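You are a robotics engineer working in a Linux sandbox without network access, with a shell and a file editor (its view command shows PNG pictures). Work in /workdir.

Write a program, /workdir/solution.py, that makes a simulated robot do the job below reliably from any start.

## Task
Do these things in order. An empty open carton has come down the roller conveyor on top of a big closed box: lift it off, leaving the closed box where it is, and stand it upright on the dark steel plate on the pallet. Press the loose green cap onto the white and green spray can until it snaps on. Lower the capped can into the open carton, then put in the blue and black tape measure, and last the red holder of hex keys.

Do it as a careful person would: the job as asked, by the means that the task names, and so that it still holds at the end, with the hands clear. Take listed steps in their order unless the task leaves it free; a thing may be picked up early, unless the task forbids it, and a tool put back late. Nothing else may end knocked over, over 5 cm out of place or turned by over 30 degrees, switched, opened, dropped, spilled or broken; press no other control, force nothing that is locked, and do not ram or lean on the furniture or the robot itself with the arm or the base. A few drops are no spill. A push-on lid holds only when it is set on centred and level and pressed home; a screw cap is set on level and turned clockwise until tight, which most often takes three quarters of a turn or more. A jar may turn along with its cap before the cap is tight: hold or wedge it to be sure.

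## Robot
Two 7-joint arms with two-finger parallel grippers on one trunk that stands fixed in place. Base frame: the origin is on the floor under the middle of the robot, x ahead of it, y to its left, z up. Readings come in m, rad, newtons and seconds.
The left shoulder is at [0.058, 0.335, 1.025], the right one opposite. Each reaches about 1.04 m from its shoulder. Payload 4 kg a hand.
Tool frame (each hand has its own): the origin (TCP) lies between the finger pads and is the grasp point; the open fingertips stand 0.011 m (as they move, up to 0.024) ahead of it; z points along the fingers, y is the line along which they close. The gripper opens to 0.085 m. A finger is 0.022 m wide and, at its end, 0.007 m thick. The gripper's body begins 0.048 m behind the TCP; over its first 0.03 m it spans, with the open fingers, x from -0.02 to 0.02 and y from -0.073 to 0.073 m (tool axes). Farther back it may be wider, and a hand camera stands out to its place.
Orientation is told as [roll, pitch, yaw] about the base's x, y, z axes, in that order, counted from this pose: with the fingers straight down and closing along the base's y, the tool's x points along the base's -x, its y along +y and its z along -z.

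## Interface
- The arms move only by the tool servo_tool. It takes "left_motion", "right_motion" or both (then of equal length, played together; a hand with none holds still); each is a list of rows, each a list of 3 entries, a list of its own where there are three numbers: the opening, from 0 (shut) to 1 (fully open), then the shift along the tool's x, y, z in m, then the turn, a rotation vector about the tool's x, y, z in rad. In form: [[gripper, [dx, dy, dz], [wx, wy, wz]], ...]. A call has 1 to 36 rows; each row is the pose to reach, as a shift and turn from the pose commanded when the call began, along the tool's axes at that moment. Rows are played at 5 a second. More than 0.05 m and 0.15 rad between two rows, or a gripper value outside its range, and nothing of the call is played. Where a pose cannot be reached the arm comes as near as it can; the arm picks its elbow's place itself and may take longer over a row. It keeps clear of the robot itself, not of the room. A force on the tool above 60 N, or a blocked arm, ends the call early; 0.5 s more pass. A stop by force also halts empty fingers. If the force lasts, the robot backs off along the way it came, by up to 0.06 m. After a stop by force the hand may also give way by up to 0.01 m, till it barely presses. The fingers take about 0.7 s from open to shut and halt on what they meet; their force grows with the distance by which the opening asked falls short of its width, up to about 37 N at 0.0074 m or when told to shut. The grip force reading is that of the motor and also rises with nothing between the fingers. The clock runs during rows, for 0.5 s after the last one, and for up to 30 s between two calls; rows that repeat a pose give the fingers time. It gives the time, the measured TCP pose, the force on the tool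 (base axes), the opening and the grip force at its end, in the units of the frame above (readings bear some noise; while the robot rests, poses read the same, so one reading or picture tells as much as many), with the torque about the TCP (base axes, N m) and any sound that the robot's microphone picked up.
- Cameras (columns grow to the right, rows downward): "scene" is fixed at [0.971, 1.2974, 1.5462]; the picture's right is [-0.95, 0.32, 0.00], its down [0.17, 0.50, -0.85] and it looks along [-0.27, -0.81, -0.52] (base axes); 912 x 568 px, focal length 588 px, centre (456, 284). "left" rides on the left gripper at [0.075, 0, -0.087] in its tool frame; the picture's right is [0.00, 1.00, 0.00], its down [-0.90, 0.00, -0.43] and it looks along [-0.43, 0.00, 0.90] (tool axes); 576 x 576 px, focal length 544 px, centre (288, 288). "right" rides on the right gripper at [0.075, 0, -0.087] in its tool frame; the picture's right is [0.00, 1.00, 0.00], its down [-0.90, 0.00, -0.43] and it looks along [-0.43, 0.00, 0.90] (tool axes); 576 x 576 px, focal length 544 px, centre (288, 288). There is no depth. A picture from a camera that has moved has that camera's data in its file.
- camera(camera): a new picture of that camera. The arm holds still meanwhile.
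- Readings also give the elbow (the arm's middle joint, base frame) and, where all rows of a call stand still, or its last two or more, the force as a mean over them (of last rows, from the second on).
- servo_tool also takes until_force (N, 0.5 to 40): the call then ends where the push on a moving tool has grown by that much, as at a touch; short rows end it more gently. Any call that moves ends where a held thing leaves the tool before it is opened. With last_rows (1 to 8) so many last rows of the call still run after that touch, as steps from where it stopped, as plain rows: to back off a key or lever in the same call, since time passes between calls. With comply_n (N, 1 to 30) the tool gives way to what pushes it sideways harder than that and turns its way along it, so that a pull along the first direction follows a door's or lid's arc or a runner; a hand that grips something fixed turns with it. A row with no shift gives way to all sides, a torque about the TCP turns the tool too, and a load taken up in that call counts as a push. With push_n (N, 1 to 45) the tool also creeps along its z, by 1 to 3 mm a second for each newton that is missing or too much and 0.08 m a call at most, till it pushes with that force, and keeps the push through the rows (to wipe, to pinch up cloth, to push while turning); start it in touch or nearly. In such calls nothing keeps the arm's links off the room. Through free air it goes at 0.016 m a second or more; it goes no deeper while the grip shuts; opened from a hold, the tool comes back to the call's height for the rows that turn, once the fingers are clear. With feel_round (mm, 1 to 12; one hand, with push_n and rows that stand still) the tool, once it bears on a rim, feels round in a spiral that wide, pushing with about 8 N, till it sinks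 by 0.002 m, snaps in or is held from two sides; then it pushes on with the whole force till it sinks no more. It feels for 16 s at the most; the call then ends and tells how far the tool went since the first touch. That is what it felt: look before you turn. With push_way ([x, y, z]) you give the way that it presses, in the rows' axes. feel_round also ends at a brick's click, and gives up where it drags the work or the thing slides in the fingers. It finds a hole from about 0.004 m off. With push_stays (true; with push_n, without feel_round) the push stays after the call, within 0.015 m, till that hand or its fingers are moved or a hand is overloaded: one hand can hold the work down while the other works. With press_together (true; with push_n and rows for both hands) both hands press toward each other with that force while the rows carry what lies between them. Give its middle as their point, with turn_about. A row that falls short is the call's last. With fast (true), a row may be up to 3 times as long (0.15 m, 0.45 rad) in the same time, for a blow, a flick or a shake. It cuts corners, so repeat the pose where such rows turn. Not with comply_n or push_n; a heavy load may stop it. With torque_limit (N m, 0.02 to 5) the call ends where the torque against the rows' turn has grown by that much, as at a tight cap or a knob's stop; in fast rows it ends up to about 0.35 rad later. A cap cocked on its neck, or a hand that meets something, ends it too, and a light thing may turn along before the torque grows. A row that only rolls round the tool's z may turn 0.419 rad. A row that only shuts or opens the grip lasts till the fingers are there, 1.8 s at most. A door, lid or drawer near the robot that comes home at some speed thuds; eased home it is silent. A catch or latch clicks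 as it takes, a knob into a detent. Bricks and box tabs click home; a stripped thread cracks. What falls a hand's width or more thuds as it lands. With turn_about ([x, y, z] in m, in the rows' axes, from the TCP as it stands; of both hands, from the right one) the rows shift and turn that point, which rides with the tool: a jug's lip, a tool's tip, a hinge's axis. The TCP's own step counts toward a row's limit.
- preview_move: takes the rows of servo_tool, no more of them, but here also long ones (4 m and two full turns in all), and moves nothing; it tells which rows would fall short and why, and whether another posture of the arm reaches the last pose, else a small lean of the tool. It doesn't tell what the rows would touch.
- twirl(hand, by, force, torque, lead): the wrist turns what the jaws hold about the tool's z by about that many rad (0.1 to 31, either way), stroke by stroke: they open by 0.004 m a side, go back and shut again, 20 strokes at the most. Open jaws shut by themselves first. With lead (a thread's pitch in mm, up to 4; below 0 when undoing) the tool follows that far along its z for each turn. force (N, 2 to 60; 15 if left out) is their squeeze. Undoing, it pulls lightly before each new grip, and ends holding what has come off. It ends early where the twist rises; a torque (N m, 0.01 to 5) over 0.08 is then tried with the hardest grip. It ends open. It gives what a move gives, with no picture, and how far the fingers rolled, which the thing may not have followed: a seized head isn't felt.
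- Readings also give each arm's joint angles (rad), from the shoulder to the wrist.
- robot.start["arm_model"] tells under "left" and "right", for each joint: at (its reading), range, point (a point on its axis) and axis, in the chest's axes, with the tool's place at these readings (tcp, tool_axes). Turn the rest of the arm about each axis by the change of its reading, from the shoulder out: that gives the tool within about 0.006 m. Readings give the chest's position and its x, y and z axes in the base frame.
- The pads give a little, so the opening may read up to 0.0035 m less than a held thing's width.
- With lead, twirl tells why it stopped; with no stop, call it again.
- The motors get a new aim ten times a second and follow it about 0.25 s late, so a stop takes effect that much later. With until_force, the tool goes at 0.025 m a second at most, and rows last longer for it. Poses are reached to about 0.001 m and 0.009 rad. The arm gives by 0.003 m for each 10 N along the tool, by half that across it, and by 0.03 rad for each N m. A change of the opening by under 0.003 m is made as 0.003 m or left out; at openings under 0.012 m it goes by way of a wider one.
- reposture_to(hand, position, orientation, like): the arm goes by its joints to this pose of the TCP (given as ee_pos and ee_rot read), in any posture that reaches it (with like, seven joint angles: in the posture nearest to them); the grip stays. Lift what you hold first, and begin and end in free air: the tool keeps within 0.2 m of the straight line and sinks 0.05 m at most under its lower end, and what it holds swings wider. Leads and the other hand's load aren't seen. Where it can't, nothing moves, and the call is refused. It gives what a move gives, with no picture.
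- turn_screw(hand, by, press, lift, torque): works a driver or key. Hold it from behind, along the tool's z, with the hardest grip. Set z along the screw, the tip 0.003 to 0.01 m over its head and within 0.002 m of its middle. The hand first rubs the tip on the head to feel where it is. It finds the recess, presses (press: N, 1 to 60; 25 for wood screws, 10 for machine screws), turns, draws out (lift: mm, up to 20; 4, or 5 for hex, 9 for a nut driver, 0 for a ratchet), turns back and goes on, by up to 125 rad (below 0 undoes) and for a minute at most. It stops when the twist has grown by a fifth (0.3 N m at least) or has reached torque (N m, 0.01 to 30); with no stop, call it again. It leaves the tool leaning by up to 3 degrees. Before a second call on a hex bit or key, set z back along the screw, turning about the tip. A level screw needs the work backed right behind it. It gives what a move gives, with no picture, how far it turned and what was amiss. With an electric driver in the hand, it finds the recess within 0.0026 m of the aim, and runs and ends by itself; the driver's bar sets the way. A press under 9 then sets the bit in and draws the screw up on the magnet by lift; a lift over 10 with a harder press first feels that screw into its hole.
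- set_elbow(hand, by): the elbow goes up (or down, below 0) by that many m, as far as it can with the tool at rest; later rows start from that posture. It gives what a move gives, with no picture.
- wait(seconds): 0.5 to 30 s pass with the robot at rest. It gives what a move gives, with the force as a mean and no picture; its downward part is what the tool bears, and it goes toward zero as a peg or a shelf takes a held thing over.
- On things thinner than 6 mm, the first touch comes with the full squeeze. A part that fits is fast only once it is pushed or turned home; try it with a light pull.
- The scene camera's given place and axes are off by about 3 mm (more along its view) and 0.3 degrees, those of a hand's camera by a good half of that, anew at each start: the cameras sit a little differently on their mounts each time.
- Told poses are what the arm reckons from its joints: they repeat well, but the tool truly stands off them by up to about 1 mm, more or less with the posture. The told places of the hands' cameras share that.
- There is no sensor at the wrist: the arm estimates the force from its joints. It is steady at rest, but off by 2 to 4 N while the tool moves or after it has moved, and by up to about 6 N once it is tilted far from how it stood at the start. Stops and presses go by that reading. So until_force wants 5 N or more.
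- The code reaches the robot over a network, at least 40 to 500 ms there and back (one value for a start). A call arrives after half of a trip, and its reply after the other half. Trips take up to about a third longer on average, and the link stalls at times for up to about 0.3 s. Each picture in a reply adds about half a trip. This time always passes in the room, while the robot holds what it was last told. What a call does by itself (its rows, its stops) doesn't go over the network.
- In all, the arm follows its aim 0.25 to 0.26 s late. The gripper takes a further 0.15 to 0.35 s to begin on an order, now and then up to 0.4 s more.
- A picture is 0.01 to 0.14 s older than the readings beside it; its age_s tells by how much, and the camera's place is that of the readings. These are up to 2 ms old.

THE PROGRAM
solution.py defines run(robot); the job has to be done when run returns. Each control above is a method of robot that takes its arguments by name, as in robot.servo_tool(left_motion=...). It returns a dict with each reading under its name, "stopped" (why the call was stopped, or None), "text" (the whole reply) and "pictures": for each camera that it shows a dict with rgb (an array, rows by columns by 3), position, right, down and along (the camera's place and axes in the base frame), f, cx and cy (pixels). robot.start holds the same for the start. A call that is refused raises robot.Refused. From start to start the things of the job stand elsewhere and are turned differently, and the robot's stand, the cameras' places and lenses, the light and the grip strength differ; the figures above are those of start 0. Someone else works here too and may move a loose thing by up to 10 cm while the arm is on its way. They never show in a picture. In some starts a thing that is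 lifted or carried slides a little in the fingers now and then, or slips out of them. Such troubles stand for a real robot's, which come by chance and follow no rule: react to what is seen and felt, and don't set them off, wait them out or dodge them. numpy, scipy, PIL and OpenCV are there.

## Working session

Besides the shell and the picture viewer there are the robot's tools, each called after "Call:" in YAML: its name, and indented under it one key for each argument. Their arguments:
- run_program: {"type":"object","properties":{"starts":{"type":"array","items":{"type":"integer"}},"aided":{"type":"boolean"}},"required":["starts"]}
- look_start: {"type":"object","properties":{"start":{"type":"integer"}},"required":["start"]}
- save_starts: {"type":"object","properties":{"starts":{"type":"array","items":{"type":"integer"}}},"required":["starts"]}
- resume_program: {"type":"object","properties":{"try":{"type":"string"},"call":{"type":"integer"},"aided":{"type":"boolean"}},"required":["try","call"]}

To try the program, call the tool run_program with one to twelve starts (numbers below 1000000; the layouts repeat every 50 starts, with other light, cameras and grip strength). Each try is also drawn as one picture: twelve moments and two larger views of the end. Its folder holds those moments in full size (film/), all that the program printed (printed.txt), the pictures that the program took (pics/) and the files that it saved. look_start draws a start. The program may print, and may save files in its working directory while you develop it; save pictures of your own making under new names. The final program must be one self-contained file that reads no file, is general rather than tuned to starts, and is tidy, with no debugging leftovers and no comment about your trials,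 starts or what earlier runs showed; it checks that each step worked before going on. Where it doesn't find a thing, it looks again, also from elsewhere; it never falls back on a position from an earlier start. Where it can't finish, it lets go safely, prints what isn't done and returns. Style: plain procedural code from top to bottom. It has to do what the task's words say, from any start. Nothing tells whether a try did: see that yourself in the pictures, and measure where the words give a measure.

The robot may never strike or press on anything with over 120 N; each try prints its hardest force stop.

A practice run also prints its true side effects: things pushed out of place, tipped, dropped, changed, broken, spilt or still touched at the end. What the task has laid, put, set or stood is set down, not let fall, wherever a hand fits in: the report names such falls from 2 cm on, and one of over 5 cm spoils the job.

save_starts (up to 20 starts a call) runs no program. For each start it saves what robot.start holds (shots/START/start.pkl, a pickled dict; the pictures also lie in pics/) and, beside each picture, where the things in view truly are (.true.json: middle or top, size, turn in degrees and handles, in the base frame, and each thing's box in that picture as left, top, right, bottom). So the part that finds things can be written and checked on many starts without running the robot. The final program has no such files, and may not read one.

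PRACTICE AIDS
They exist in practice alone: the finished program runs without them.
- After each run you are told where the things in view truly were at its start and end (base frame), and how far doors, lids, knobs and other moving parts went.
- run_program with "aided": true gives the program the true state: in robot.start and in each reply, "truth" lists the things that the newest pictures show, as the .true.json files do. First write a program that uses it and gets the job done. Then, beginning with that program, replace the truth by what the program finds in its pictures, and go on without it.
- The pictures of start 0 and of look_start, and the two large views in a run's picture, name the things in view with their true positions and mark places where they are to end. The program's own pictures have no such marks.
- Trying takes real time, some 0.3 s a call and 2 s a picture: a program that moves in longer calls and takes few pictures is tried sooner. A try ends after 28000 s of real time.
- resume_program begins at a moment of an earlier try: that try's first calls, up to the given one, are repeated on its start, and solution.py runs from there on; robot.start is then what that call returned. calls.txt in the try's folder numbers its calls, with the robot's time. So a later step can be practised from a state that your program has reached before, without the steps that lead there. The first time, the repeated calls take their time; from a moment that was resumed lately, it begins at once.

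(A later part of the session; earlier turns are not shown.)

Call:
run_program:
  starts: [39,32,36,37,20,11,33,44,18,23,43,19]
  aided: true

```text
start 39: the program ran to its end; ended at 325 s after 140 calls; force stops 0; side effects: none; picture: runs/034_start39/film.png
truly, at the start (base frame, m): open cardboard box middle [0.922, 0.478, 0.93], turned -135.0 degrees; steel plate top [0.629, -0.912, 0.728], turned -135.0 degrees; chain lube can middle [0.687, -0.327, 0.809], turned -57.0 degrees; tape measure middle [0.658, -0.546, 0.761], turned 168.0 degrees; hex key set middle [0.459, -0.518, 0.742], turned 170.0 degrees; cardboard box middle [0.926, 0.477, 0.695], turned -135.0 degrees
truly, at the end (base frame, m): open cardboard box middle [0.291, -0.816, 0.818], turned 89.0 degrees; steel plate top [0.629, -0.912, 0.728], turned -135.0 degrees; chain lube can middle [0.339, -0.738, 0.815], turned -103.0 degrees; tape measure middle [0.323, -0.859, 0.767], turned 44.0 degrees; hex key set middle [0.269, -0.806, 0.748], turned 89.0 degrees; cardboard box middle [0.926, 0.477, 0.695], turned -135.0 degrees; lid middle [0.339, -0.738, 0.887], turned 168.0 degrees
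The carton slipped out of the left hand.
All done.

start 32: the program ran to its end; ended at 370 s after 161 calls; force stops 0; side effects: none; picture: runs/034_start32/film.png
truly, at the start (base frame, m): open cardboard box middle [0.314, 0.89, 0.93], turned -90.0 degrees; steel plate top [1.09, -0.3, 0.728], turned -90.0 degrees; chain lube can middle [0.636, -0.194, 0.809], turned -93.0 degrees; tape measure middle [0.919, 0.093, 0.761], turned -149.0 degrees; hex key set middle [0.808, 0.136, 0.742], turned 69.0 degrees; cardboard box middle [0.317, 0.892, 0.695], turned -90.0 degrees
truly, at the end (base frame, m): open cardboard box middle [0.692, -0.531, 0.818], turned 90.0 degrees; steel plate top [1.09, -0.3, 0.728], turned -90.0 degrees; chain lube can middle [0.632, -0.462, 0.815], turned -108.0 degrees; tape measure middle [0.7, -0.545, 0.767], turned 135.0 degrees; hex key set middle [0.643, -0.613, 0.748], turned 45.0 degrees; cardboard box middle [0.317, 0.892, 0.695], turned -90.0 degrees; lid middle [0.632, -0.462, 0.887], turned -135.0 degrees
All done.

start 36: the program ran to its end; ended at 272 s after 123 calls; force stops 0; side effects: none; picture: runs/034_start36/film.png
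truly, at the start (base frame, m): open cardboard box middle [0.922, 0.478, 0.93], turned -135.0 degrees; steel plate top [0.63, -0.912, 0.728], turned -135.0 degrees; chain lube can middle [0.453, -0.415, 0.809], turned -7.0 degrees; tape measure middle [0.774, -0.39, 0.761], turned -3.0 degrees; hex key set middle [0.524, -0.597, 0.742], turned -148.0 degrees; cardboard box middle [0.926, 0.477, 0.695], turned -135.0 degrees
truly, at the end (base frame, m): open cardboard box middle [0.306, -0.815, 0.818], turned 109.0 degrees; steel plate top [0.63, -0.912, 0.728], turned -135.0 degrees; chain lube can middle [0.322, -0.727, 0.815], turned -18.0 degrees; tape measure middle [0.342, -0.868, 0.767], turned -115.0 degrees; hex key set middle [0.281, -0.815, 0.748], turned 110.0 degrees; cardboard box middle [0.926, 0.477, 0.695], turned -135.0 degrees; lid middle [0.322, -0.727, 0.887], turned -173.0 degrees
All done.

start 37: the program ran to its end; ended at 404 s after 208 calls; force stops 0; side effects: none; picture: runs/034_start37/film.png
truly, at the start (base frame, m): open cardboard box middle [0.922, 0.478, 0.93], turned -135.0 degrees; steel plate top [0.63, -0.912, 0.728], turned -135.0 degrees; chain lube can middle [0.531, -0.435, 0.809], turned -82.0 degrees; tape measure middle [0.621, -0.478, 0.761], turned -129.0 degrees; hex key set middle [0.77, -0.477, 0.742], turned 4.0 degrees; cardboard box middle [0.926, 0.477, 0.695], turned -135.0 degrees
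truly, at the end (base frame, m): open cardboard box middle [0.287, -0.827, 0.818], turned 89.0 degrees; steel plate top [0.63, -0.912, 0.728], turned -135.0 degrees; chain lube can middle [0.336, -0.746, 0.815], turned -112.0 degrees; tape measure middle [0.27, -0.888, 0.767], turned 179.0 degrees; hex key set middle [0.249, -0.812, 0.748], turned -46.0 degrees; cardboard box middle [0.926, 0.477, 0.695], turned -135.0 degrees; lid middle [0.336, -0.746, 0.887], turned 166.0 degrees
The carton slipped out of the right hand.
The tape slipped out of the right hand.
The key holder slipped out of the right hand.
The key holder is no longer where it was.
The key holder slipped out of the right hand.
All done.

start 20: the program ran to its end; ended at 261 s after 123 calls; force stops 0; side effects: none; picture: runs/034_start20/film.png
truly, at the start (base frame, m): open cardboard box middle [0.922, 0.478, 0.93], turned -135.0 degrees; steel plate top [0.63, -0.912, 0.728], turned -135.0 degrees; chain lube can middle [0.545, -0.503, 0.809], turned -70.0 degrees; tape measure middle [0.68, -0.423, 0.761], turned -122.0 degrees; hex key set middle [0.792, -0.506, 0.742], turned -155.0 degrees; cardboard box middle [0.926, 0.477, 0.695], turned -135.0 degrees
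truly, at the end (base frame, m): open cardboard box middle [0.287, -0.825, 0.818], turned 89.0 degrees; steel plate top [0.63, -0.912, 0.728], turned -135.0 degrees; chain lube can middle [0.335, -0.747, 0.815], turned -101.0 degrees; tape measure middle [0.321, -0.87, 0.767], turned 44.0 degrees; hex key set middle [0.261, -0.843, 0.748], turned 89.0 degrees; cardboard box middle [0.926, 0.477, 0.695], turned -135.0 degrees; lid middle [0.335, -0.747, 0.887], turned 165.0 degrees
All done.

start 11: the program ran to its end; ended at 269 s after 123 calls; force stops 0; side effects: none; picture: runs/034_start11/film.png
truly, at the start (base frame, m): open cardboard box middle [0.922, 0.478, 0.93], turned -135.0 degrees; steel plate top [0.63, -0.912, 0.728], turned -135.0 degrees; chain lube can middle [0.559, -0.435, 0.809], turned 125.0 degrees; tape measure middle [0.746, -0.459, 0.761], turned 98.0 degrees; hex key set middle [0.601, -0.568, 0.742], turned 140.0 degrees; cardboard box middle [0.926, 0.477, 0.695], turned -135.0 degrees
truly, at the end (base frame, m): open cardboard box middle [0.29, -0.823, 0.818], turned 99.0 degrees; steel plate top [0.63, -0.912, 0.728], turned -135.0 degrees; chain lube can middle [0.314, -0.735, 0.815], turned 104.0 degrees; tape measure middle [0.308, -0.891, 0.767], turned 53.0 degrees; hex key set middle [0.261, -0.83, 0.748], turned -171.0 degrees; cardboard box middle [0.926, 0.477, 0.695], turned -135.0 degrees; lid middle [0.314, -0.735, 0.887], turned 178.0 degrees
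All done.

start 33: the program ran to its end; ended at 270 s after 124 calls; force stops 0; side effects: none; picture: runs/034_start33/film.png
truly, at the start (base frame, m): open cardboard box middle [0.264, 0.99, 0.93], turned -90.0 degrees; steel plate top [1.04, -0.2, 0.728], turned -90.0 degrees; chain lube can middle [0.704, -0.087, 0.809], turned 88.0 degrees; tape measure middle [0.693, 0.054, 0.761], turned 16.0 degrees; hex key set middle [0.497, -0.067, 0.742], turned 24.0 degrees; cardboard box middle [0.267, 0.992, 0.695], turned -90.0 degrees
truly, at the end (base frame, m): open cardboard box middle [0.647, -0.45, 0.818], turned 89.0 degrees; steel plate top [1.04, -0.2, 0.728], turned -90.0 degrees; chain lube can middle [0.588, -0.386, 0.815], turned 73.0 degrees; tape measure middle [0.626, -0.511, 0.767], turned -46.0 degrees; hex key set middle [0.67, -0.443, 0.748], turned -90.0 degrees; cardboard box middle [0.267, 0.992, 0.695], turned -90.0 degrees; lid middle [0.588, -0.386, 0.887], turned -138.0 degrees
All done.

start 44: the program ran to its end; ended at 421 s after 190 calls; force stops 0; side effects: none; picture: runs/034_start44/film.png
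truly, at the start (base frame, m): open cardboard box middle [0.922, 0.478, 0.93], turned -135.0 degrees; chain lube can middle [0.639, -0.525, 0.809], turned -118.0 degrees; tape measure middle [0.793, -0.47, 0.761], turned 129.0 degrees; hex key set middle [0.706, -0.348, 0.742], turned 64.0 degrees; cardboard box middle [0.926, 0.477, 0.695], turned -135.0 degrees
truly, at the end (base frame, m): open cardboard box middle [0.289, -0.811, 0.818], turned 90.0 degrees; steel plate top [0.63, -0.912, 0.728], turned -135.0 degrees; chain lube can middle [0.336, -0.732, 0.815], turned -145.0 degrees; tape measure middle [0.299, -0.883, 0.767], turned 44.0 degrees; hex key set middle [0.267, -0.808, 0.748], turned -90.0 degrees; cardboard box middle [0.926, 0.477, 0.695], turned -135.0 degrees; lid middle [0.336, -0.732, 0.887], turned 170.0 degrees
The carton slipped out of the right hand.
The capped can slipped out of the right hand.
The tape slipped out of the right hand.
The fingers met something on their way to the key holder.
All done.

start 18: the program ran to its end; ended at 595 s after 317 calls; force stops 0; side effects: none; picture: runs/034_start18/film.png
truly, at the start (base frame, m): open cardboard box middle [0.922, 0.478, 0.93], turned -135.0 degrees; steel plate top [0.63, -0.912, 0.728], turned -135.0 degrees; chain lube can middle [0.431, -0.467, 0.809], turned -141.0 degrees; tape measure middle [0.541, -0.453, 0.761], turned 30.0 degrees; hex key set middle [0.743, -0.45, 0.742], turned -69.0 degrees; cardboard box middle [0.926, 0.477, 0.695], turned -135.0 degrees
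truly, at the end (base frame, m): open cardboard box middle [0.289, -0.826, 0.818], turned 99.0 degrees; steel plate top [0.63, -0.912, 0.728], turned -135.0 degrees; chain lube can middle [0.314, -0.736, 0.815], turned -162.0 degrees; tape measure middle [0.413, -0.685, 0.765], turned -59.0 degrees; hex key set middle [0.743, -0.45, 0.742], turned -69.0 degrees; cardboard box middle [0.926, 0.477, 0.695], turned -135.0 degrees; lid middle [0.314, -0.736, 0.887], turned 179.0 degrees
The tape slipped out of the right hand.
The tape is nowhere to be seen.
The tape is nowhere to be seen.
The tape is nowhere to be seen.
The tape is nowhere to be seen.
The tape is nowhere to be seen.
The tape is nowhere to be seen.
The tape is nowhere to be seen.
The tape is nowhere to be seen.
The tape is nowhere to be seen.
Not done: packing the tape measure, packing the hex keys

start 23: the program ran to its end; ended at 330 s after 160 calls; force stops 0; side effects: none; picture: runs/034_start23/film.png
truly, at the start (base frame, m): open cardboard box middle [0.922, 0.478, 0.93], turned -135.0 degrees; steel plate top [0.63, -0.912, 0.728], turned -135.0 degrees; chain lube can middle [0.405, -0.508, 0.809], turned -43.0 degrees; tape measure middle [0.731, -0.509, 0.761], turned 171.0 degrees; hex key set middle [0.617, -0.508, 0.742], turned -128.0 degrees; cardboard box middle [0.926, 0.477, 0.695], turned -135.0 degrees
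truly, at the end (base frame, m): open cardboard box middle [0.29, -0.82, 0.818], turned 89.0 degrees; steel plate top [0.63, -0.912, 0.728], turned -135.0 degrees; chain lube can middle [0.335, -0.738, 0.815], turned -58.0 degrees; tape measure middle [0.309, -0.872, 0.767], turned 44.0 degrees; hex key set middle [0.267, -0.806, 0.748], turned 89.0 degrees; cardboard box middle [0.926, 0.477, 0.695], turned -135.0 degrees; lid middle [0.335, -0.738, 0.887], turned 175.0 degrees
The cap slipped out of the right hand.
The fingers did not close well on the key holder.
All done.

start 43: the program ran to its end; ended at 308 s after 127 calls; force stops 0; side effects: none; picture: runs/034_start43/film.png
truly, at the start (base frame, m): open cardboard box middle [0.922, 0.407, 0.93], turned -135.0 degrees; steel plate top [0.63, -0.983, 0.728], turned -135.0 degrees; chain lube can middle [0.34, -0.503, 0.809], turned -143.0 degrees; tape measure middle [0.601, -0.59, 0.761], turned -50.0 degrees; hex key set middle [0.811, -0.562, 0.742], turned -69.0 degrees; cardboard box middle [0.926, 0.407, 0.695], turned -135.0 degrees
truly, at the end (base frame, m): open cardboard box middle [0.326, -0.836, 0.818], turned 69.0 degrees; steel plate top [0.63, -0.983, 0.728], turned -135.0 degrees; chain lube can middle [0.313, -0.742, 0.815], turned -178.0 degrees; tape measure middle [0.282, -0.864, 0.767], turned -66.0 degrees; hex key set middle [0.377, -0.836, 0.748], turned 24.0 degrees; cardboard box middle [0.926, 0.407, 0.695], turned -135.0 degrees; lid middle [0.313, -0.742, 0.887], turned 159.0 degrees
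All done.

start 19: the program ran to its end; ended at 299 s after 125 calls; force stops 0; side effects: none; picture: runs/034_start19/film.png
truly, at the start (base frame, m): open cardboard box middle [0.264, 0.94, 0.93], turned -90.0 degrees; steel plate top [1.04, -0.25, 0.728], turned -90.0 degrees; chain lube can middle [0.566, -0.15, 0.809], turned -9.0 degrees; tape measure middle [0.656, -0.02, 0.761], turned 33.0 degrees; hex key set middle [0.695, -0.134, 0.742], turned 148.0 degrees; cardboard box middle [0.267, 0.942, 0.695], turned -90.0 degrees
truly, at the end (base frame, m): open cardboard box middle [0.646, -0.471, 0.818], turned 89.0 degrees; steel plate top [1.04, -0.25, 0.728], turned -90.0 degrees; chain lube can middle [0.597, -0.557, 0.815], turned -70.0 degrees; tape measure middle [0.62, -0.424, 0.767], turned 44.0 degrees; hex key set middle [0.667, -0.483, 0.748], turned -91.0 degrees; cardboard box middle [0.267, 0.942, 0.695], turned -90.0 degrees; lid middle [0.597, -0.557, 0.887], turned 179.0 degrees
All done.
```

```bash
cd /workdir && ls && wc -l src/*.py && cat build.sh
```

```text
build.sh
cal.py
cal2.py
e1.py
e2.py
e3.py
e4.py
e5.py
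ed.py
ev.sh
exp1.py
exp2.py
exp3.py
exp4.py
lib.py
ml.sh
mon.py
mot.py
pics
runs
shots
sl.sh
solution.py
src
src_v1
src_v2
src_v3
start0
t1.py
t10.py
t11.py
t12.py
t13.py
t14.py
t15.py
t16.py
t17.py
t18.py
t2.py
t3.py
t4.py
t5.py
t6.py
t7.py
t8.py
t9.py
tab.py
tm.py
tp.py
tp2.py
tr.py
ts.py
tv.py
tv2.py
v
x1.py
x2.py
z_drop.py
z_dropc.py
z_res.py
  274 src/a_base.py
  234 src/b_see.py
  184 src/c_plan.py
  511 src/d_job.py
   49 src/z_dev.py
 1252 total
#!/bin/sh
cd /workdir
if [ "$1" = final ]; then cat src/a_base.py src/b_see.py src/c_plan.py src/d_job.py > solution.py
else cat src/a_base.py src/b_see.py src/c_plan.py src/d_job.py src/z_dev.py $1 > solution.py; fi
python3 -c "import ast;ast.parse(open('solution.py').read())" && wc -l solution.py
```

```bash
cd /workdir && cat src/a_base.py src/b_see.py
```

```text
"""Moves an open carton from the conveyor to the steel plate, caps the spray can and packs the carton.

Things are found by fitting their outlines to the hand cameras' pictures. A thing's pose is (x, y, z of its foot, yaw);
a tool pose is (point, axes). The left hand lifts the carton and hands it to the right hand, which does the rest.
"""
import cv2
import numpy as np
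from scipy.spatial.transform import Rotation

UP = np.array([0.0, 0.0, 1.0])
LEVEL = np.array([1.0, 1.0, 0.0])
FINGERS_DOWN = np.diag([1.0, -1.0, -1.0])
SHOULDER = {"left": np.array([0.058, 0.335, 1.025]), "right": np.array([0.058, -0.335, 1.025])}
UPPER_ARM, FOREARM, WRIST_TO_TCP = 0.421, 0.314, 0.309
REACH = 0.724
CAMERA_AT = np.array([0.075, 0.0, -0.087])
CAMERA_PITCH = 0.444
FULL_OPENING = 0.085

CARTON = (0.304, 0.228, 0.18)
CAP_SEAT = 0.13
SIZES = {"carton": CARTON, "key holder": (0.105, 0.036, 0.028),
         "cap": (0.065, 0.065, 0.046), "upturned cap": (0.065, 0.065, 0.046), "lying cap": (0.046, 0.065, 0.065),
         "can": (0.066, 0.066, 0.162), "capped can": (0.066, 0.066, 0.176), "lying can": (0.176, 0.066, 0.066),
         "fallen can": (0.162, 0.066, 0.066), "righted can": (0.066, 0.066, 0.162),
         "tape": (0.072, 0.032, 0.067), "lying tape": (0.072, 0.067, 0.032)}
GOOD_FIT = {"carton": 0.31, "key holder": 0.3, "cap": 0.35, "upturned cap": 0.35, "lying cap": 0.35,
            "can": 0.28, "capped can": 0.35, "lying can": 0.3, "fallen can": 0.33, "tape": 0.32, "lying tape": 0.34}
CAP_STATES = ("cap", "upturned cap", "lying cap")
CAN_STATES = ("can", "capped can", "fallen can")
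MAP_CELL, MAP_HALF = 0.005, 220

# Foot heights to be searched, and where to look, as (degrees, distance) from the shoulder.
PLATE_HEIGHTS = np.arange(0.62, 0.87, 0.04)
CARTON_HEIGHTS = np.arange(0.7, 1.0, 0.03)
SURVEY_LOOKS = [(25, 0.65), (-5, 0.65), (-35, 0.6), (-65, 0.55)]
NEAR_LOOKS = [(-40, 0.35), (0, 0.4), (-80, 0.4)]
FAR_LOOKS = [(20, 0.9), (-5, 0.9), (-30, 0.9)]
CARTON_LOOKS = [(15, 0.82), (62, 0.58), (40, 0.7), (75, 0.45), (75, 0.75), (0, 0.65)]

HANDOVER = np.array([0.576, 0.0, 0.0])
CARRY_HEIGHT = 0.21
RIGHT_WALL_TILT = np.radians(20)
TILTS, FAR_TILTS, SKEWS = (0, 8, 15, 22, 30, 38, 45), (15, 30, 38, 45, 52, 60, 68), (0, 20, 32, 44)
CAP_SQUEEZE, SQUEEZE = 0.006, 0.013
ATTEMPTS = 10

# A quarter turn in the hand: what the thing becomes, and the tool's tilt as it takes it and as it sets it down.
TUMBLES = {"upturned cap": ("lying cap", 65, -25), "lying cap": ("cap", 65, -25), "fallen can": ("righted can", -10, 80)}

state = {}
things = {}
held = {}


class Mishap(Exception):
    """A step went wrong and may be tried again."""


class NoRoom(Mishap):
    """There was no roomy way for the hand; the next try may pass closer to other things."""


# ---------------------------------------------------------------- geometry

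def wrap(angle):
    return (angle + np.pi) % (2 * np.pi) - np.pi


def flat(angle):
    """Level unit vector that points along the angle."""
    return np.stack([np.cos(angle), np.sin(angle), np.zeros_like(angle)], -1)


def yawed(angle):
    return Rotation.from_rotvec(np.multiply.outer(angle, UP)).as_matrix()


def apart(first, second):
    """Level distance between points or poses."""
    return np.linalg.norm(first[..., :2] - second[..., :2], axis=-1)


def tool_axes(heading, tilt, cant=0.0):
    """Tool axes with the camera's side toward heading and the fingers tilted that way from straight down."""
    angles = np.stack(np.broadcast_arrays(heading, -np.asarray(tilt), cant), -1)
    return Rotation.from_euler("ZYX", angles).as_matrix() @ FINGERS_DOWN


def tool_angles(axes):
    heading, pitch, cant = Rotation.from_matrix(axes @ FINGERS_DOWN).as_euler("ZYX").T
    return heading, -pitch, cant


def bearing(hand, point):
    offset = point - SHOULDER[hand]
    return np.arctan2(offset[..., 1], offset[..., 0])


def around(hand, degrees, radius, height):
    """The point at that bearing and distance from the shoulder."""
    return SHOULDER[hand] * LEVEL + np.asarray(radius)[..., None] * flat(np.radians(degrees)) + height * UP


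def within_reach(hand, point, axes):
    """The point, drawn level toward the shoulder as far as the arm's length asks."""
    wrist = point - WRIST_TO_TCP * axes[..., 2] - SHOULDER[hand]
    radius = np.hypot(wrist[..., 0], wrist[..., 1])
    allowed = np.sqrt(np.maximum(REACH ** 2 - wrist[..., 2] ** 2, 0.01))
    return point - wrist * LEVEL * np.maximum(1 - allowed / radius, 0)[..., None]


def arm_shape(hand, point, axes):
    """Azimuth, shoulder lean, elbow bend, wrist bend and wrist roll with the elbow up, and the shoulder-to-wrist span."""
    wrist = point - WRIST_TO_TCP * axes[..., 2]
    offset = wrist - SHOULDER[hand]
    full_span = np.linalg.norm(offset, axis=-1)
    span = np.clip(full_span, 0.15, UPPER_ARM + FOREARM - 1e-4)
    azimuth = bearing(hand, wrist)
    lean = np.arccos(offset[..., 2] / full_span) - np.arccos((UPPER_ARM ** 2 + span ** 2 - FOREARM ** 2) / (2 * UPPER_ARM * span))
    elbow_bend = np.arccos((span ** 2 - UPPER_ARM ** 2 - FOREARM ** 2) / (2 * UPPER_ARM * FOREARM))
    forearm = np.sin(lean + elbow_bend)[..., None] * flat(azimuth) + np.cos(lean + elbow_bend)[..., None] * UP
    wrist_bend = np.arccos(np.clip(np.sum(forearm * axes[..., 2], -1), -1, 1))
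    return azimuth, lean, elbow_bend, wrist_bend, wrap(tool_angles(axes)[0] - azimuth), full_span


def ease(hand, point, axes):
    """How comfortably the arm holds a tool pose: 1 at best, below 0 if it cannot."""
    _, lean, elbow_bend, wrist_bend, roll, span = arm_shape(hand, point, axes)
    margins = [(REACH - span) / 0.04, (2.45 - elbow_bend) / 0.2, (2.0 - wrist_bend) / 0.12, (2.3 - abs(roll)) / 0.7,
               0.3 + 2.5 * np.maximum(lean, 0)]
    return np.minimum(np.min(margins, 0), 1)


def overlook(hand, target, distance):
    """An easy tool pose whose camera looks down at the target from that distance."""
    dip, swing = np.radians(np.mgrid[50:116:3, -45:46:15]).reshape(2, -1)
    heading = bearing(hand, target) + swing
    axes = tool_axes(heading, np.pi / 2 - dip + CAMERA_PITCH)
    points = target - distance * (np.cos(dip)[:, None] * flat(heading) - np.sin(dip)[:, None] * UP) - axes @ CAMERA_AT
    best = np.argmax(ease(hand, points, axes) - 0.5 * abs(dip - 1.5) - 0.5 * abs(swing))
    return within_reach(hand, points[best], axes[best]), axes[best]


# ---------------------------------------------------------------- moving

def tool_pose(hand):
    reading = state["reading"]
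    turn = Rotation.from_euler("xyz", reading[hand + "_ee_rot"]).as_matrix()
    return np.array(reading[hand + "_ee_pos"]), turn @ np.diag([-1.0, 1.0, -1.0])


def is_empty(hand):
    return state["reading"][hand + "_grip_width"] < 0.004 or state["reading"][hand + "_finger_force"] < 3


def command(control, **arguments):
    """Calls a control of the robot, heeds the cap's sounds and a slip, and tells why the call stopped, if it did."""
    reading = state["reading"] = getattr(state["robot"], control)(**arguments)
    sound = str(reading.get("heard"))
    state["cap on"] = ("snap" in sound or state["cap on"]) and "pop" not in sound
    for side, name in held.items():
        if name and is_empty(side) and control != "wait":
            command("wait", seconds=1.0)
        elif name and is_empty(side):
            held[side], state["fell"] = None, True
            things[name][:2] = tool_pose(side)[0][:2]
            raise Mishap(f"The {name} slipped out of the {side} hand.")
        elif name in ("capped can", "lying can") and "pop" in sound:
            held[side] = "cap" if name == "capped can" else "fallen can"
            things[held[side]] = things.pop(name)
            raise Mishap("The cap came off the can.")
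    return reading["stopped"]


def send(hand, steps, **options):
    """Plays (shift, turn) steps at the hand's present opening."""
    rows = [[state["opening"][hand] / FULL_OPENING, list(map(float, shift)), list(map(float, turn))] for shift, turn in steps]
    return command("servo_tool", **{hand + "_motion": rows}, **options)


def grip(hand, opening):
    """Drives the fingers toward the opening and gives the width that they reach."""
    held[hand] = None
    if state["opening"][hand] != min(opening, FULL_OPENING):
        state["opening"][hand] = min(opening, FULL_OPENING)
        send(hand, [(np.zeros(3), np.zeros(3))])
    return state["reading"][hand + "_grip_width"]


def leg(hand, start, end, speed):
    """Poses from start to end, one a row; long ways swing round the shoulder, and a load rises slowly at arm's length."""
    ends = []
    for point, axes in (start, end):
        heading, tilt, cant = tool_angles(axes)
        azimuth = bearing(hand, point)
        ends.append(np.array([azimuth, apart(point, SHOULDER[hand]), point[2], wrap(heading - azimuth), tilt, cant]))
    if abs(ends[0][3]) > 2.6:
        last_joint = state["reading"][hand + "_joint angles"][6] * (1 if hand == "right" else -1)
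        ends[0][3] = last_joint + wrap(ends[0][3] - last_joint)
    share = np.linspace(0, 1, 200)[:, None]
    azimuth, radius, height, roll, tilt, cant = (ends[0] * (1 - share) + ends[1] * share).T
    points = SHOULDER[hand] * LEVEL + radius[:, None] * flat(azimuth) + height[:, None] * UP
    if abs(ends[1][0] - ends[0][0]) < 0.6:
        points = start[0] * (1 - share) + end[0] * share
    axes = tool_axes(azimuth + roll, tilt, cant)
    points = within_reach(hand, points, axes)
    turns = Rotation.from_matrix(axes[:-1].transpose(0, 2, 1) @ axes[1:]).magnitude()
    effort = np.maximum(np.linalg.norm(np.diff(points, axis=0), axis=1) / 0.044, turns / 0.132) / speed
    if held[hand]:
        climb = np.interp(apart(points[1:], SHOULDER[hand]), [0.7, 0.85], [0.044, 0.007])
        effort = np.maximum(effort, np.diff(points[:, 2]) / climb)
    effort = np.concatenate([[0], np.cumsum(effort)])
    count = max(1, int(np.ceil(effort[-1])))
    picks = np.searchsorted(effort, effort[-1] * np.arange(1, count) / count)
    return [(points[i], axes[i]) for i in [*picks, -1]]


def is_at(hand, pose):
    point, axes = tool_pose(hand)
    return np.linalg.norm(point - pose[0]) < 0.006 and Rotation.from_matrix(pose[1].T @ axes).magnitude() < 0.06


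def play(hand, poses):
    """Plays poses from where the tool is; tells whether it got to the last one."""
    origin, frame = tool_pose(hand)
    stopped = send(hand, [((point - origin) @ frame, Rotation.from_matrix(frame.T @ axes).as_rotvec()) for point, axes in poses])
    if stopped:
        raise Mishap(f"The {hand} arm {stopped}.")
    if not is_at(hand, poses[-1]):
        command("wait", seconds=1.5)
    return is_at(hand, poses[-1])


def move(hand, *waypoints, speed=1.0):
    """Takes the tool through the waypoints, all in free air."""
    poses = [tool_pose(hand)]
    for waypoint in waypoints:
        poses += leg(hand, poses[-1], waypoint, speed)
    for first in range(1, len(poses), 35):
        part = poses[first:first + 35]
        lead_in = leg(hand, tool_pose(hand), part[0], 1.1)[:-1]
        if not play(hand, lead_in + part) and not play(hand, leg(hand, tool_pose(hand), part[-1], 0.3)[:36]):
            raise Mishap(f"The {hand} arm fell short.")


def swing(hand, pose):
    """Goes to a pose high in free air and takes up the elbow-up posture there."""
    azimuth, lean, elbow_bend, wrist_bend, roll, _ = map(float, arm_shape(hand, *pose))
    side = 1 if hand == "right" else -1
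    turn = Rotation.from_matrix(pose[1] @ np.diag([-1.0, 1.0, -1.0])).as_euler("xyz")
    try:
        command("reposture_to", hand=hand, position=pose[0].tolist(), orientation=turn.tolist(),
                like=[side * azimuth, lean, 0, elbow_bend, 0, wrist_bend, side * roll])
    except state["robot"].Refused:
        move(hand, pose)


def slide(hand, shift, step=0.005, **options):
    """Shifts the tool straight, by that step a row, and tells why it stopped early, if it did."""
    count = max(1, int(np.ceil(np.linalg.norm(shift) / step)))
    stride = shift @ tool_pose(hand)[1] / count
    for first in range(0, count, 36):
        stopped = send(hand, [(stride * row, np.zeros(3)) for row in range(1, min(36, count - first) + 1)], **options)
        if stopped:
            return stopped
    return None


def lower(hand, height, slack=0.048):
    """Lowers a load until it rests; tells whether the tool is then at that height, or higher by what it may have slid."""
    slide(hand, min(height + 0.012 - tool_pose(hand)[0][2], 0) * UP, until_force=7)
    rests = slide(hand, -0.036 * UP, step=0.002, until_force=5) if tool_pose(hand)[0][2] < height + slack else None
    return rests is not None


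# ---------------------------------------------------------------- seeing

def ring(radius, height):
    return radius * flat(np.linspace(0, 2 * np.pi, 24, endpoint=False)) + height * UP


def rectangle(length, width, height):
    return np.array([[length, width, 0], [-length, width, 0], [-length, -width, 0], [length, -width, 0]]) / 2 + height * UP


def tape_flank(offset):
    """One side of the tape measure: a flat foot under a round back."""
    arch = [[0.0355 * np.cos(angle), offset, 0.035 + 0.036 * np.sin(angle)] for angle in np.linspace(0, np.pi, 9)]
    return np.array(arch + [[-0.033, offset, 0.0], [0.033, offset, 0.0]])


def tape_face(height):
    """The flat side of the lying tape measure."""
    arch = [[0.0335 * np.cos(angle), 0.002 + 0.0315 * np.sin(angle), height] for angle in np.linspace(0, np.pi, 9)]
    return np.array(arch + [[-0.036, -0.0335, height], [0.036, -0.0335, height]])


# Each look has outlines (points whose silhouette should lie on edges) and the colour shares inside the first one.
CAP_BODY = np.vstack([ring(0.0325, 0.0), ring(0.0325, 0.043), ring(0.029, 0.046)])
CAN_BODY = np.vstack([ring(0.033, 0.0), ring(0.033, 0.124), ring(0.0085, 0.161)])
HOLDER_SIDE = np.vstack([rectangle(0.104, 0.005, 0.006), rectangle(0.104, 0.005, 0.027)])
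LOOKS = {
    "carton": ([rectangle(0.305, 0.228, 0.182), rectangle(0.317, 0.239, 0.182)], {"brown": 0.95}),
    "cap": ([CAP_BODY], {"green": 0.8}),
    "upturned cap": ([CAP_BODY], {"green": 0.8}),
    "lying cap": ([np.vstack([ring(0.0325, -0.022), ring(0.0325, 0.022)])[:, ::-1] + 0.0325 * UP], {"green": 0.8}),
    "can": ([CAN_BODY, ring(0.0325, 0.126), ring(0.013, 0.15)], {"pale": 0.45}),
    "capped can": ([CAP_BODY + CAP_SEAT * UP], {"green": 0.8}),
    "lying can": ([np.vstack([ring(0.033, -0.088), ring(0.033, 0.087)])[:, ::-1] + 0.033 * UP], {"green": 0.15, "pale": 0.2}),
    "fallen can": ([CAN_BODY[:, ::-1] + [-0.081, 0, 0.033]], {"pale": 0.45, "green": 0.035}),
    "tape": ([np.vstack([tape_flank(-0.015), tape_flank(0.015)])], {"blue": 0.04, "drab": 0.4}),
    "lying tape": ([np.vstack([tape_face(0.002), tape_face(0.03)]), ring(0.027, 0.033) + [0, 0.0025, 0]], {"blue": 0.15}),
    "key holder": ([np.vstack([rectangle(0.1, 0.038, 0.0), rectangle(0.105, 0.035, 0.026)]),
                    HOLDER_SIDE + [0, 0.0155, 0], HOLDER_SIDE - [0, 0.0155, 0]], {"red": 0.25}),
}
FINGER_TINT = np.array([-0.06, 0.0, 0.06])
SAMPLES = 64
SUPPORT = np.exp(2j * np.pi * (np.arange(24) + 0.37) / 24)


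def colour_cast(picture):
    """A hand camera's tint, in logs of red, green and blue, read off the faces of the open fingers."""
    rows, columns = (np.indices(picture["rgb"].shape[:2]) - np.array([picture["cy"], picture["cx"]])[:, None, None]) / picture["f"]
    faces = picture["rgb"][(abs(rows - 0.35) < 0.07) & (abs(abs(columns) - 0.435) < 0.015)]
    tint = np.median(np.log(faces + 6.0), 0)
    return (tint - tint.mean() - FINGER_TINT).astype(np.float32)


def study(picture, cast=0.0, fingers_from=None):
    """Adds the colour maps and the part not hidden by the fingers to a picture."""
    rgb = cv2.GaussianBlur(picture["rgb"].astype(np.float32), (0, 0), 0.8) + 6
    red, green, blue = (np.log(rgb) - cast).transpose(2, 0, 1)
    light, warmth = (red + green + blue) / 3, red - blue
    vividness = np.maximum(np.maximum(red, green), blue) - np.minimum(np.minimum(red, green), blue)
    rows, columns = np.indices(light.shape)
    clear = (rows > 3) & (columns > 3) & (rows < rows.max() - 3) & (columns < columns.max() - 3)
    if fingers_from is not None:
        clear &= (rows - picture["cy"] < 0.08 * picture["f"]) | (abs(columns - picture["cx"]) < fingers_from * picture["f"])
    colours = {"green": (green - red > 0.15) & (green - blue > 0.08),
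               "red": (red - green > 0.3) & (abs(green - blue) < 0.3),
               "blue": (warmth < -0.45) & (blue - green > 0.22),
               "brown": (warmth > 0.22) & (green - blue > 0.08) & (abs(red - green - 0.15) < 0.2),
               "drab": (abs(warmth - 0.05) < 0.1) & (light < np.log(150)),
               "pale": (vividness < 0.25) & (light > np.log(105))}
    tones = np.dstack([light, 2 * warmth, 2 * (green - light)])
    return dict(picture, clear=clear.astype(np.float32), colours=colours, tones=tones, layers={})


def beyond_load(view):
    """The view without the part that a thing between the fingers hides."""
    clear = view["clear"].copy()
    clear[int(view["cy"] - 0.11 * view["f"]):, int(view["cx"] - 0.33 * view["f"]):int(view["cx"] + 0.33 * view["f"])] = 0
    return dict(view, clear=clear, layers={})


def slopes(tones, blur):
    """Steps in the tones as complex numbers, without the broad shading that glare makes."""
    smooth = cv2.GaussianBlur(tones, (0, 0), blur) - cv2.GaussianBlur(tones, (0, 0), 4 * blur)
    return (cv2.Sobel(smooth, -1, 1, 0) + 1j * cv2.Sobel(smooth, -1, 0, 1)) * blur / 3


def layers(view, colours, blur):
    """Stack of the clear part, the edges (as doubled angles, weighted by how they stand out) and the named colours."""
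    key = (blur, *colours)
    if key not in view["layers"]:
        slope = slopes(view["tones"], blur)
        energy = (abs(slope) ** 2).sum(-1)
        edges = (slope ** 2).sum(-1) / (energy + cv2.GaussianBlur(energy, (0, 0), 3 * blur) + 0.06 ** 2)
        shares = [cv2.GaussianBlur(view["colours"][colour].astype(np.float32), (0, 0), blur) for colour in colours]
        stack = np.dstack([np.ones_like(energy), edges.real, edges.imag] + shares) * view["clear"][..., None]
        view["layers"] = {key: stack.astype(np.float32)}
    return view["layers"][key]


def project(view, points):
    """Pixels as complex numbers: column + i row."""
    offset = points - view["position"]
    depth = np.maximum(offset @ view["along"], 0.02)
    return view["cx"] + 1j * view["cy"] + view["f"] * (offset @ view["right"] + 1j * (offset @ view["down"])) / depth


def lookup(stack, pixels):
    columns, rows = (np.clip(part - 0.5, -2, 2000).astype(np.float32) for part in (pixels.real, pixels.imag))
    return cv2.remap(stack, columns, rows, cv2.INTER_LINEAR)


def silhouette(view, points, poses):
    """Evenly spread pixels round the outline of the points at each pose (x, y, z, yaw), and its directions there."""
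    pixels = project(view, points @ yawed(poses[:, 3]).transpose(0, 2, 1) + poses[:, None, :3])
    corners = np.take_along_axis(pixels, (pixels[..., None] * SUPPORT.conj()).real.argmax(1), 1)
    sides = np.roll(corners, -1, 1) - corners + 1e-6
    shares = (abs(sides) / abs(sides).sum(1, keepdims=True)).ravel()
    ends, marks = np.cumsum(shares), (np.arange(len(poses) * SAMPLES) + 0.5) / SAMPLES
    index = np.searchsorted(ends, marks)
    side = sides.ravel()[index]
    samples = corners.ravel()[index] + side * (1 - (ends[index] - marks) / shares[index])
    return samples.reshape(-1, SAMPLES), (side / abs(side)).reshape(-1, SAMPLES)


def agreement(views, name, poses, blur, least):
    """How well the look fits the views at each pose, from 0 to about 0.7.

    blur is the tolerance in metres; the fit counts for less where under the least share of the outline is in sight.
    """
    outlines, colours = LOOKS[name]
    inward = np.sqrt((np.arange(SAMPLES) * 0.618) % 1) * 0.95
    fit = seen = inside = 0
    for view in views:
        distance = np.linalg.norm(poses[:, :3].mean(0) + outlines[0].mean(0) - view["position"])
        stack = layers(view, colours, float(np.clip(np.round(blur * view["f"] / distance), 1, 8)))
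        for outline in outlines:
            samples, direction = silhouette(view, outline, poses)
            values = lookup(stack, samples)
            fit = fit - ((values[..., 1] + 1j * values[..., 2]) * direction.conj() ** 2).real.mean(1) / len(outlines)
            seen = seen + values[..., 0].mean(1) / len(outlines)
            if outline is outlines[0]:
                middle = samples.mean(1, keepdims=True)
                inside = inside + lookup(stack, middle + inward * (samples - middle)).mean(1)
    shares = inside[:, 3:] / (inside[:, :1] + 1e-6) / list(colours.values())
    return fit / np.maximum(seen, least) * np.minimum(shares, 1).min(1) ** 2


def polish(views, name, poses, spread, blur, least=0.8, rounds=12):
    """Climbs from each pose to the best fit near it; spread is the first step for x, y, z and yaw."""
    dice = np.random.default_rng(0)
    for step in range(rounds):
        shifts = dice.normal(size=(len(poses), 40, 4)) * np.array(spread) * 0.78 ** step
        shifts[:, 0] = 0
        sight = poses[:, :3] + LOOKS[name][0][0].mean(0) - views[0]["position"]
        shifts[..., :2] += shifts[..., 2:3] * (sight[:, :2] / sight[:, 2:])[:, None]
        trials = poses[:, None] + shifts
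        scores = agreement(views, name, trials.reshape(-1, 4), blur, least).reshape(len(poses), -1)
        poses = trials[np.arange(len(poses)), scores.argmax(1)]
    return poses, scores.max(1)


def candidates(view, name, heights, allowed):
    """Poses at which the view shows the look's colours."""
    outlines, colours = LOOKS[name]
    length, width, _ = SIZES[name]
    middle = outlines[0].mean(0)
    rows, columns = np.mgrid[2:view["clear"].shape[0]:5, 2:view["clear"].shape[1]:5].reshape(2, -1)
    rays = view["along"] + (np.outer(columns - view["cx"], view["right"]) + np.outer(rows - view["cy"], view["down"])) / view["f"]
    points = []
    for height in heights:
        depth = (height + middle[2] - view["position"][2]) / np.minimum(rays[:, 2], -0.1)
        feet = view["position"] + depth[:, None] * rays - middle
        usable = (depth > 0.05) & (view["clear"][rows, columns] > 0) & allowed(feet)
        if usable.any():
            window = int(0.7 * np.sqrt(length * width) * view["f"] / np.median(depth[usable])) + 1
            shares = [cv2.blur(view["colours"][colour].astype(np.float32), (window, window))[rows, columns] / share
                      for colour, share in colours.items()]
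            points.append(feet[usable & (np.min(shares, 0) > 0.7)])
    points = np.vstack(points + [np.zeros((0, 3))])
    points = points[np.unique(np.round(points / max(0.005, length / 16)), axis=0, return_index=True)[1]]
    lopsided = abs(middle[:2]).max() > 0.001
    yaws = np.arange(0, np.pi * (1 + lopsided), np.pi / 14) if length != width else [0.0]
    return np.array([[*point, yaw] for point in points for yaw in yaws]).reshape(-1, 4)


def detect(view, name, heights, allowed):
    """The best pose of a thing whose foot is at one of the heights and at an allowed point, and its fit."""
    poses = candidates(view, name, heights, allowed)
    if len(poses) == 0:
        return None, 0.0
    length, width, _ = SIZES[name]
    coarse = max(0.0035, length / 25)
    scores = np.concatenate([agreement([view], name, part, coarse, 0.8) for part in np.array_split(poses, len(poses) // 2000 + 1)])
    spread = np.array([coarse, coarse, np.ptp(heights) / len(heights) / 2, 0.1 * (length != width)])
    poses = poses[np.argsort(-scores)]
    distinct = np.unique(np.round(poses / [3 * coarse, 3 * coarse, 0.03, 0.4]), axis=0, return_index=True)[1]
    poses, scores = polish([view], name, poses[np.sort(distinct)[:20]], spread, coarse / 2, rounds=6)
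    poses, scores = polish([view], name, poses[np.argsort(-scores)[:8]], spread / 3, 0.001)
    scores *= abs(poses[:, 2] - np.mean(heights)) <= np.ptp(heights) / 2 + 0.015
    return poses[scores.argmax()], scores.max()


def is_hollow(view, pose):
    """Whether a standing cap shows its dark inside within a bright rim, and not its top."""
    rings = np.array([ring(radius, SIZES["cap"][2]) for radius in np.arange(0.008, 0.0345, 0.001)]) + pose[:3]
    green = lookup(view["rgb"].astype(np.float32), project(view, rings)) @ [-0.5, 1, -0.5]
    return np.median(green[-6:].max(0)) > 1.35 * np.median(green[:-8])


def has_green_foot(view, pose):
    """Whether a fallen can shows its green band at the end that the pose takes for its foot."""
    ridge = pose[:3] + np.outer(np.arange(-0.085, -0.06, 0.002), flat(pose[3])) + 0.06 * UP
    return lookup(view["colours"]["green"].astype(np.float32), project(view, ridge[None])).max() > 0.5


def bare_steel(views, spot):
    """Map round a spot on the plate: how far each cell lies inside the smooth surface that reaches to that spot."""
    rows, columns = np.mgrid[-MAP_HALF:MAP_HALF, -MAP_HALF:MAP_HALF] * MAP_CELL
    seen = rough = False
    for view in views:
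        unscratched = study({"rgb": cv2.medianBlur(view["rgb"], 9)})["tones"]
        steps = cv2.dilate(np.linalg.norm(slopes(unscratched, 1.5), axis=-1).astype(np.float32), np.ones((5, 5)))
        values = lookup(np.dstack([view["clear"], steps]), project(view, spot + np.dstack([columns, rows, 0 * rows])))
        clear = cv2.erode(values[..., 0], np.ones((5, 5))) > 0.99
        seen, rough = seen | clear, rough | (clear & (values[..., 1] > 0.07))
    _, specks, facts, _ = cv2.connectedComponentsWithStats(rough.astype(np.uint8))
    rough &= facts[specks, cv2.CC_STAT_AREA] * MAP_CELL ** 2 > 0.035 ** 2
    room = cv2.distanceTransform((seen & ~rough).astype(np.uint8), cv2.DIST_L2, 5) * MAP_CELL
    _, regions = cv2.connectedComponents((room > 0.025).astype(np.uint8))
    sizes = np.bincount(regions.ravel())
    nearby = np.unique(regions[(np.hypot(rows, columns) < 0.3) & (regions > 0)])
    return room * (regions == nearby[sizes[nearby].argmax()])
```

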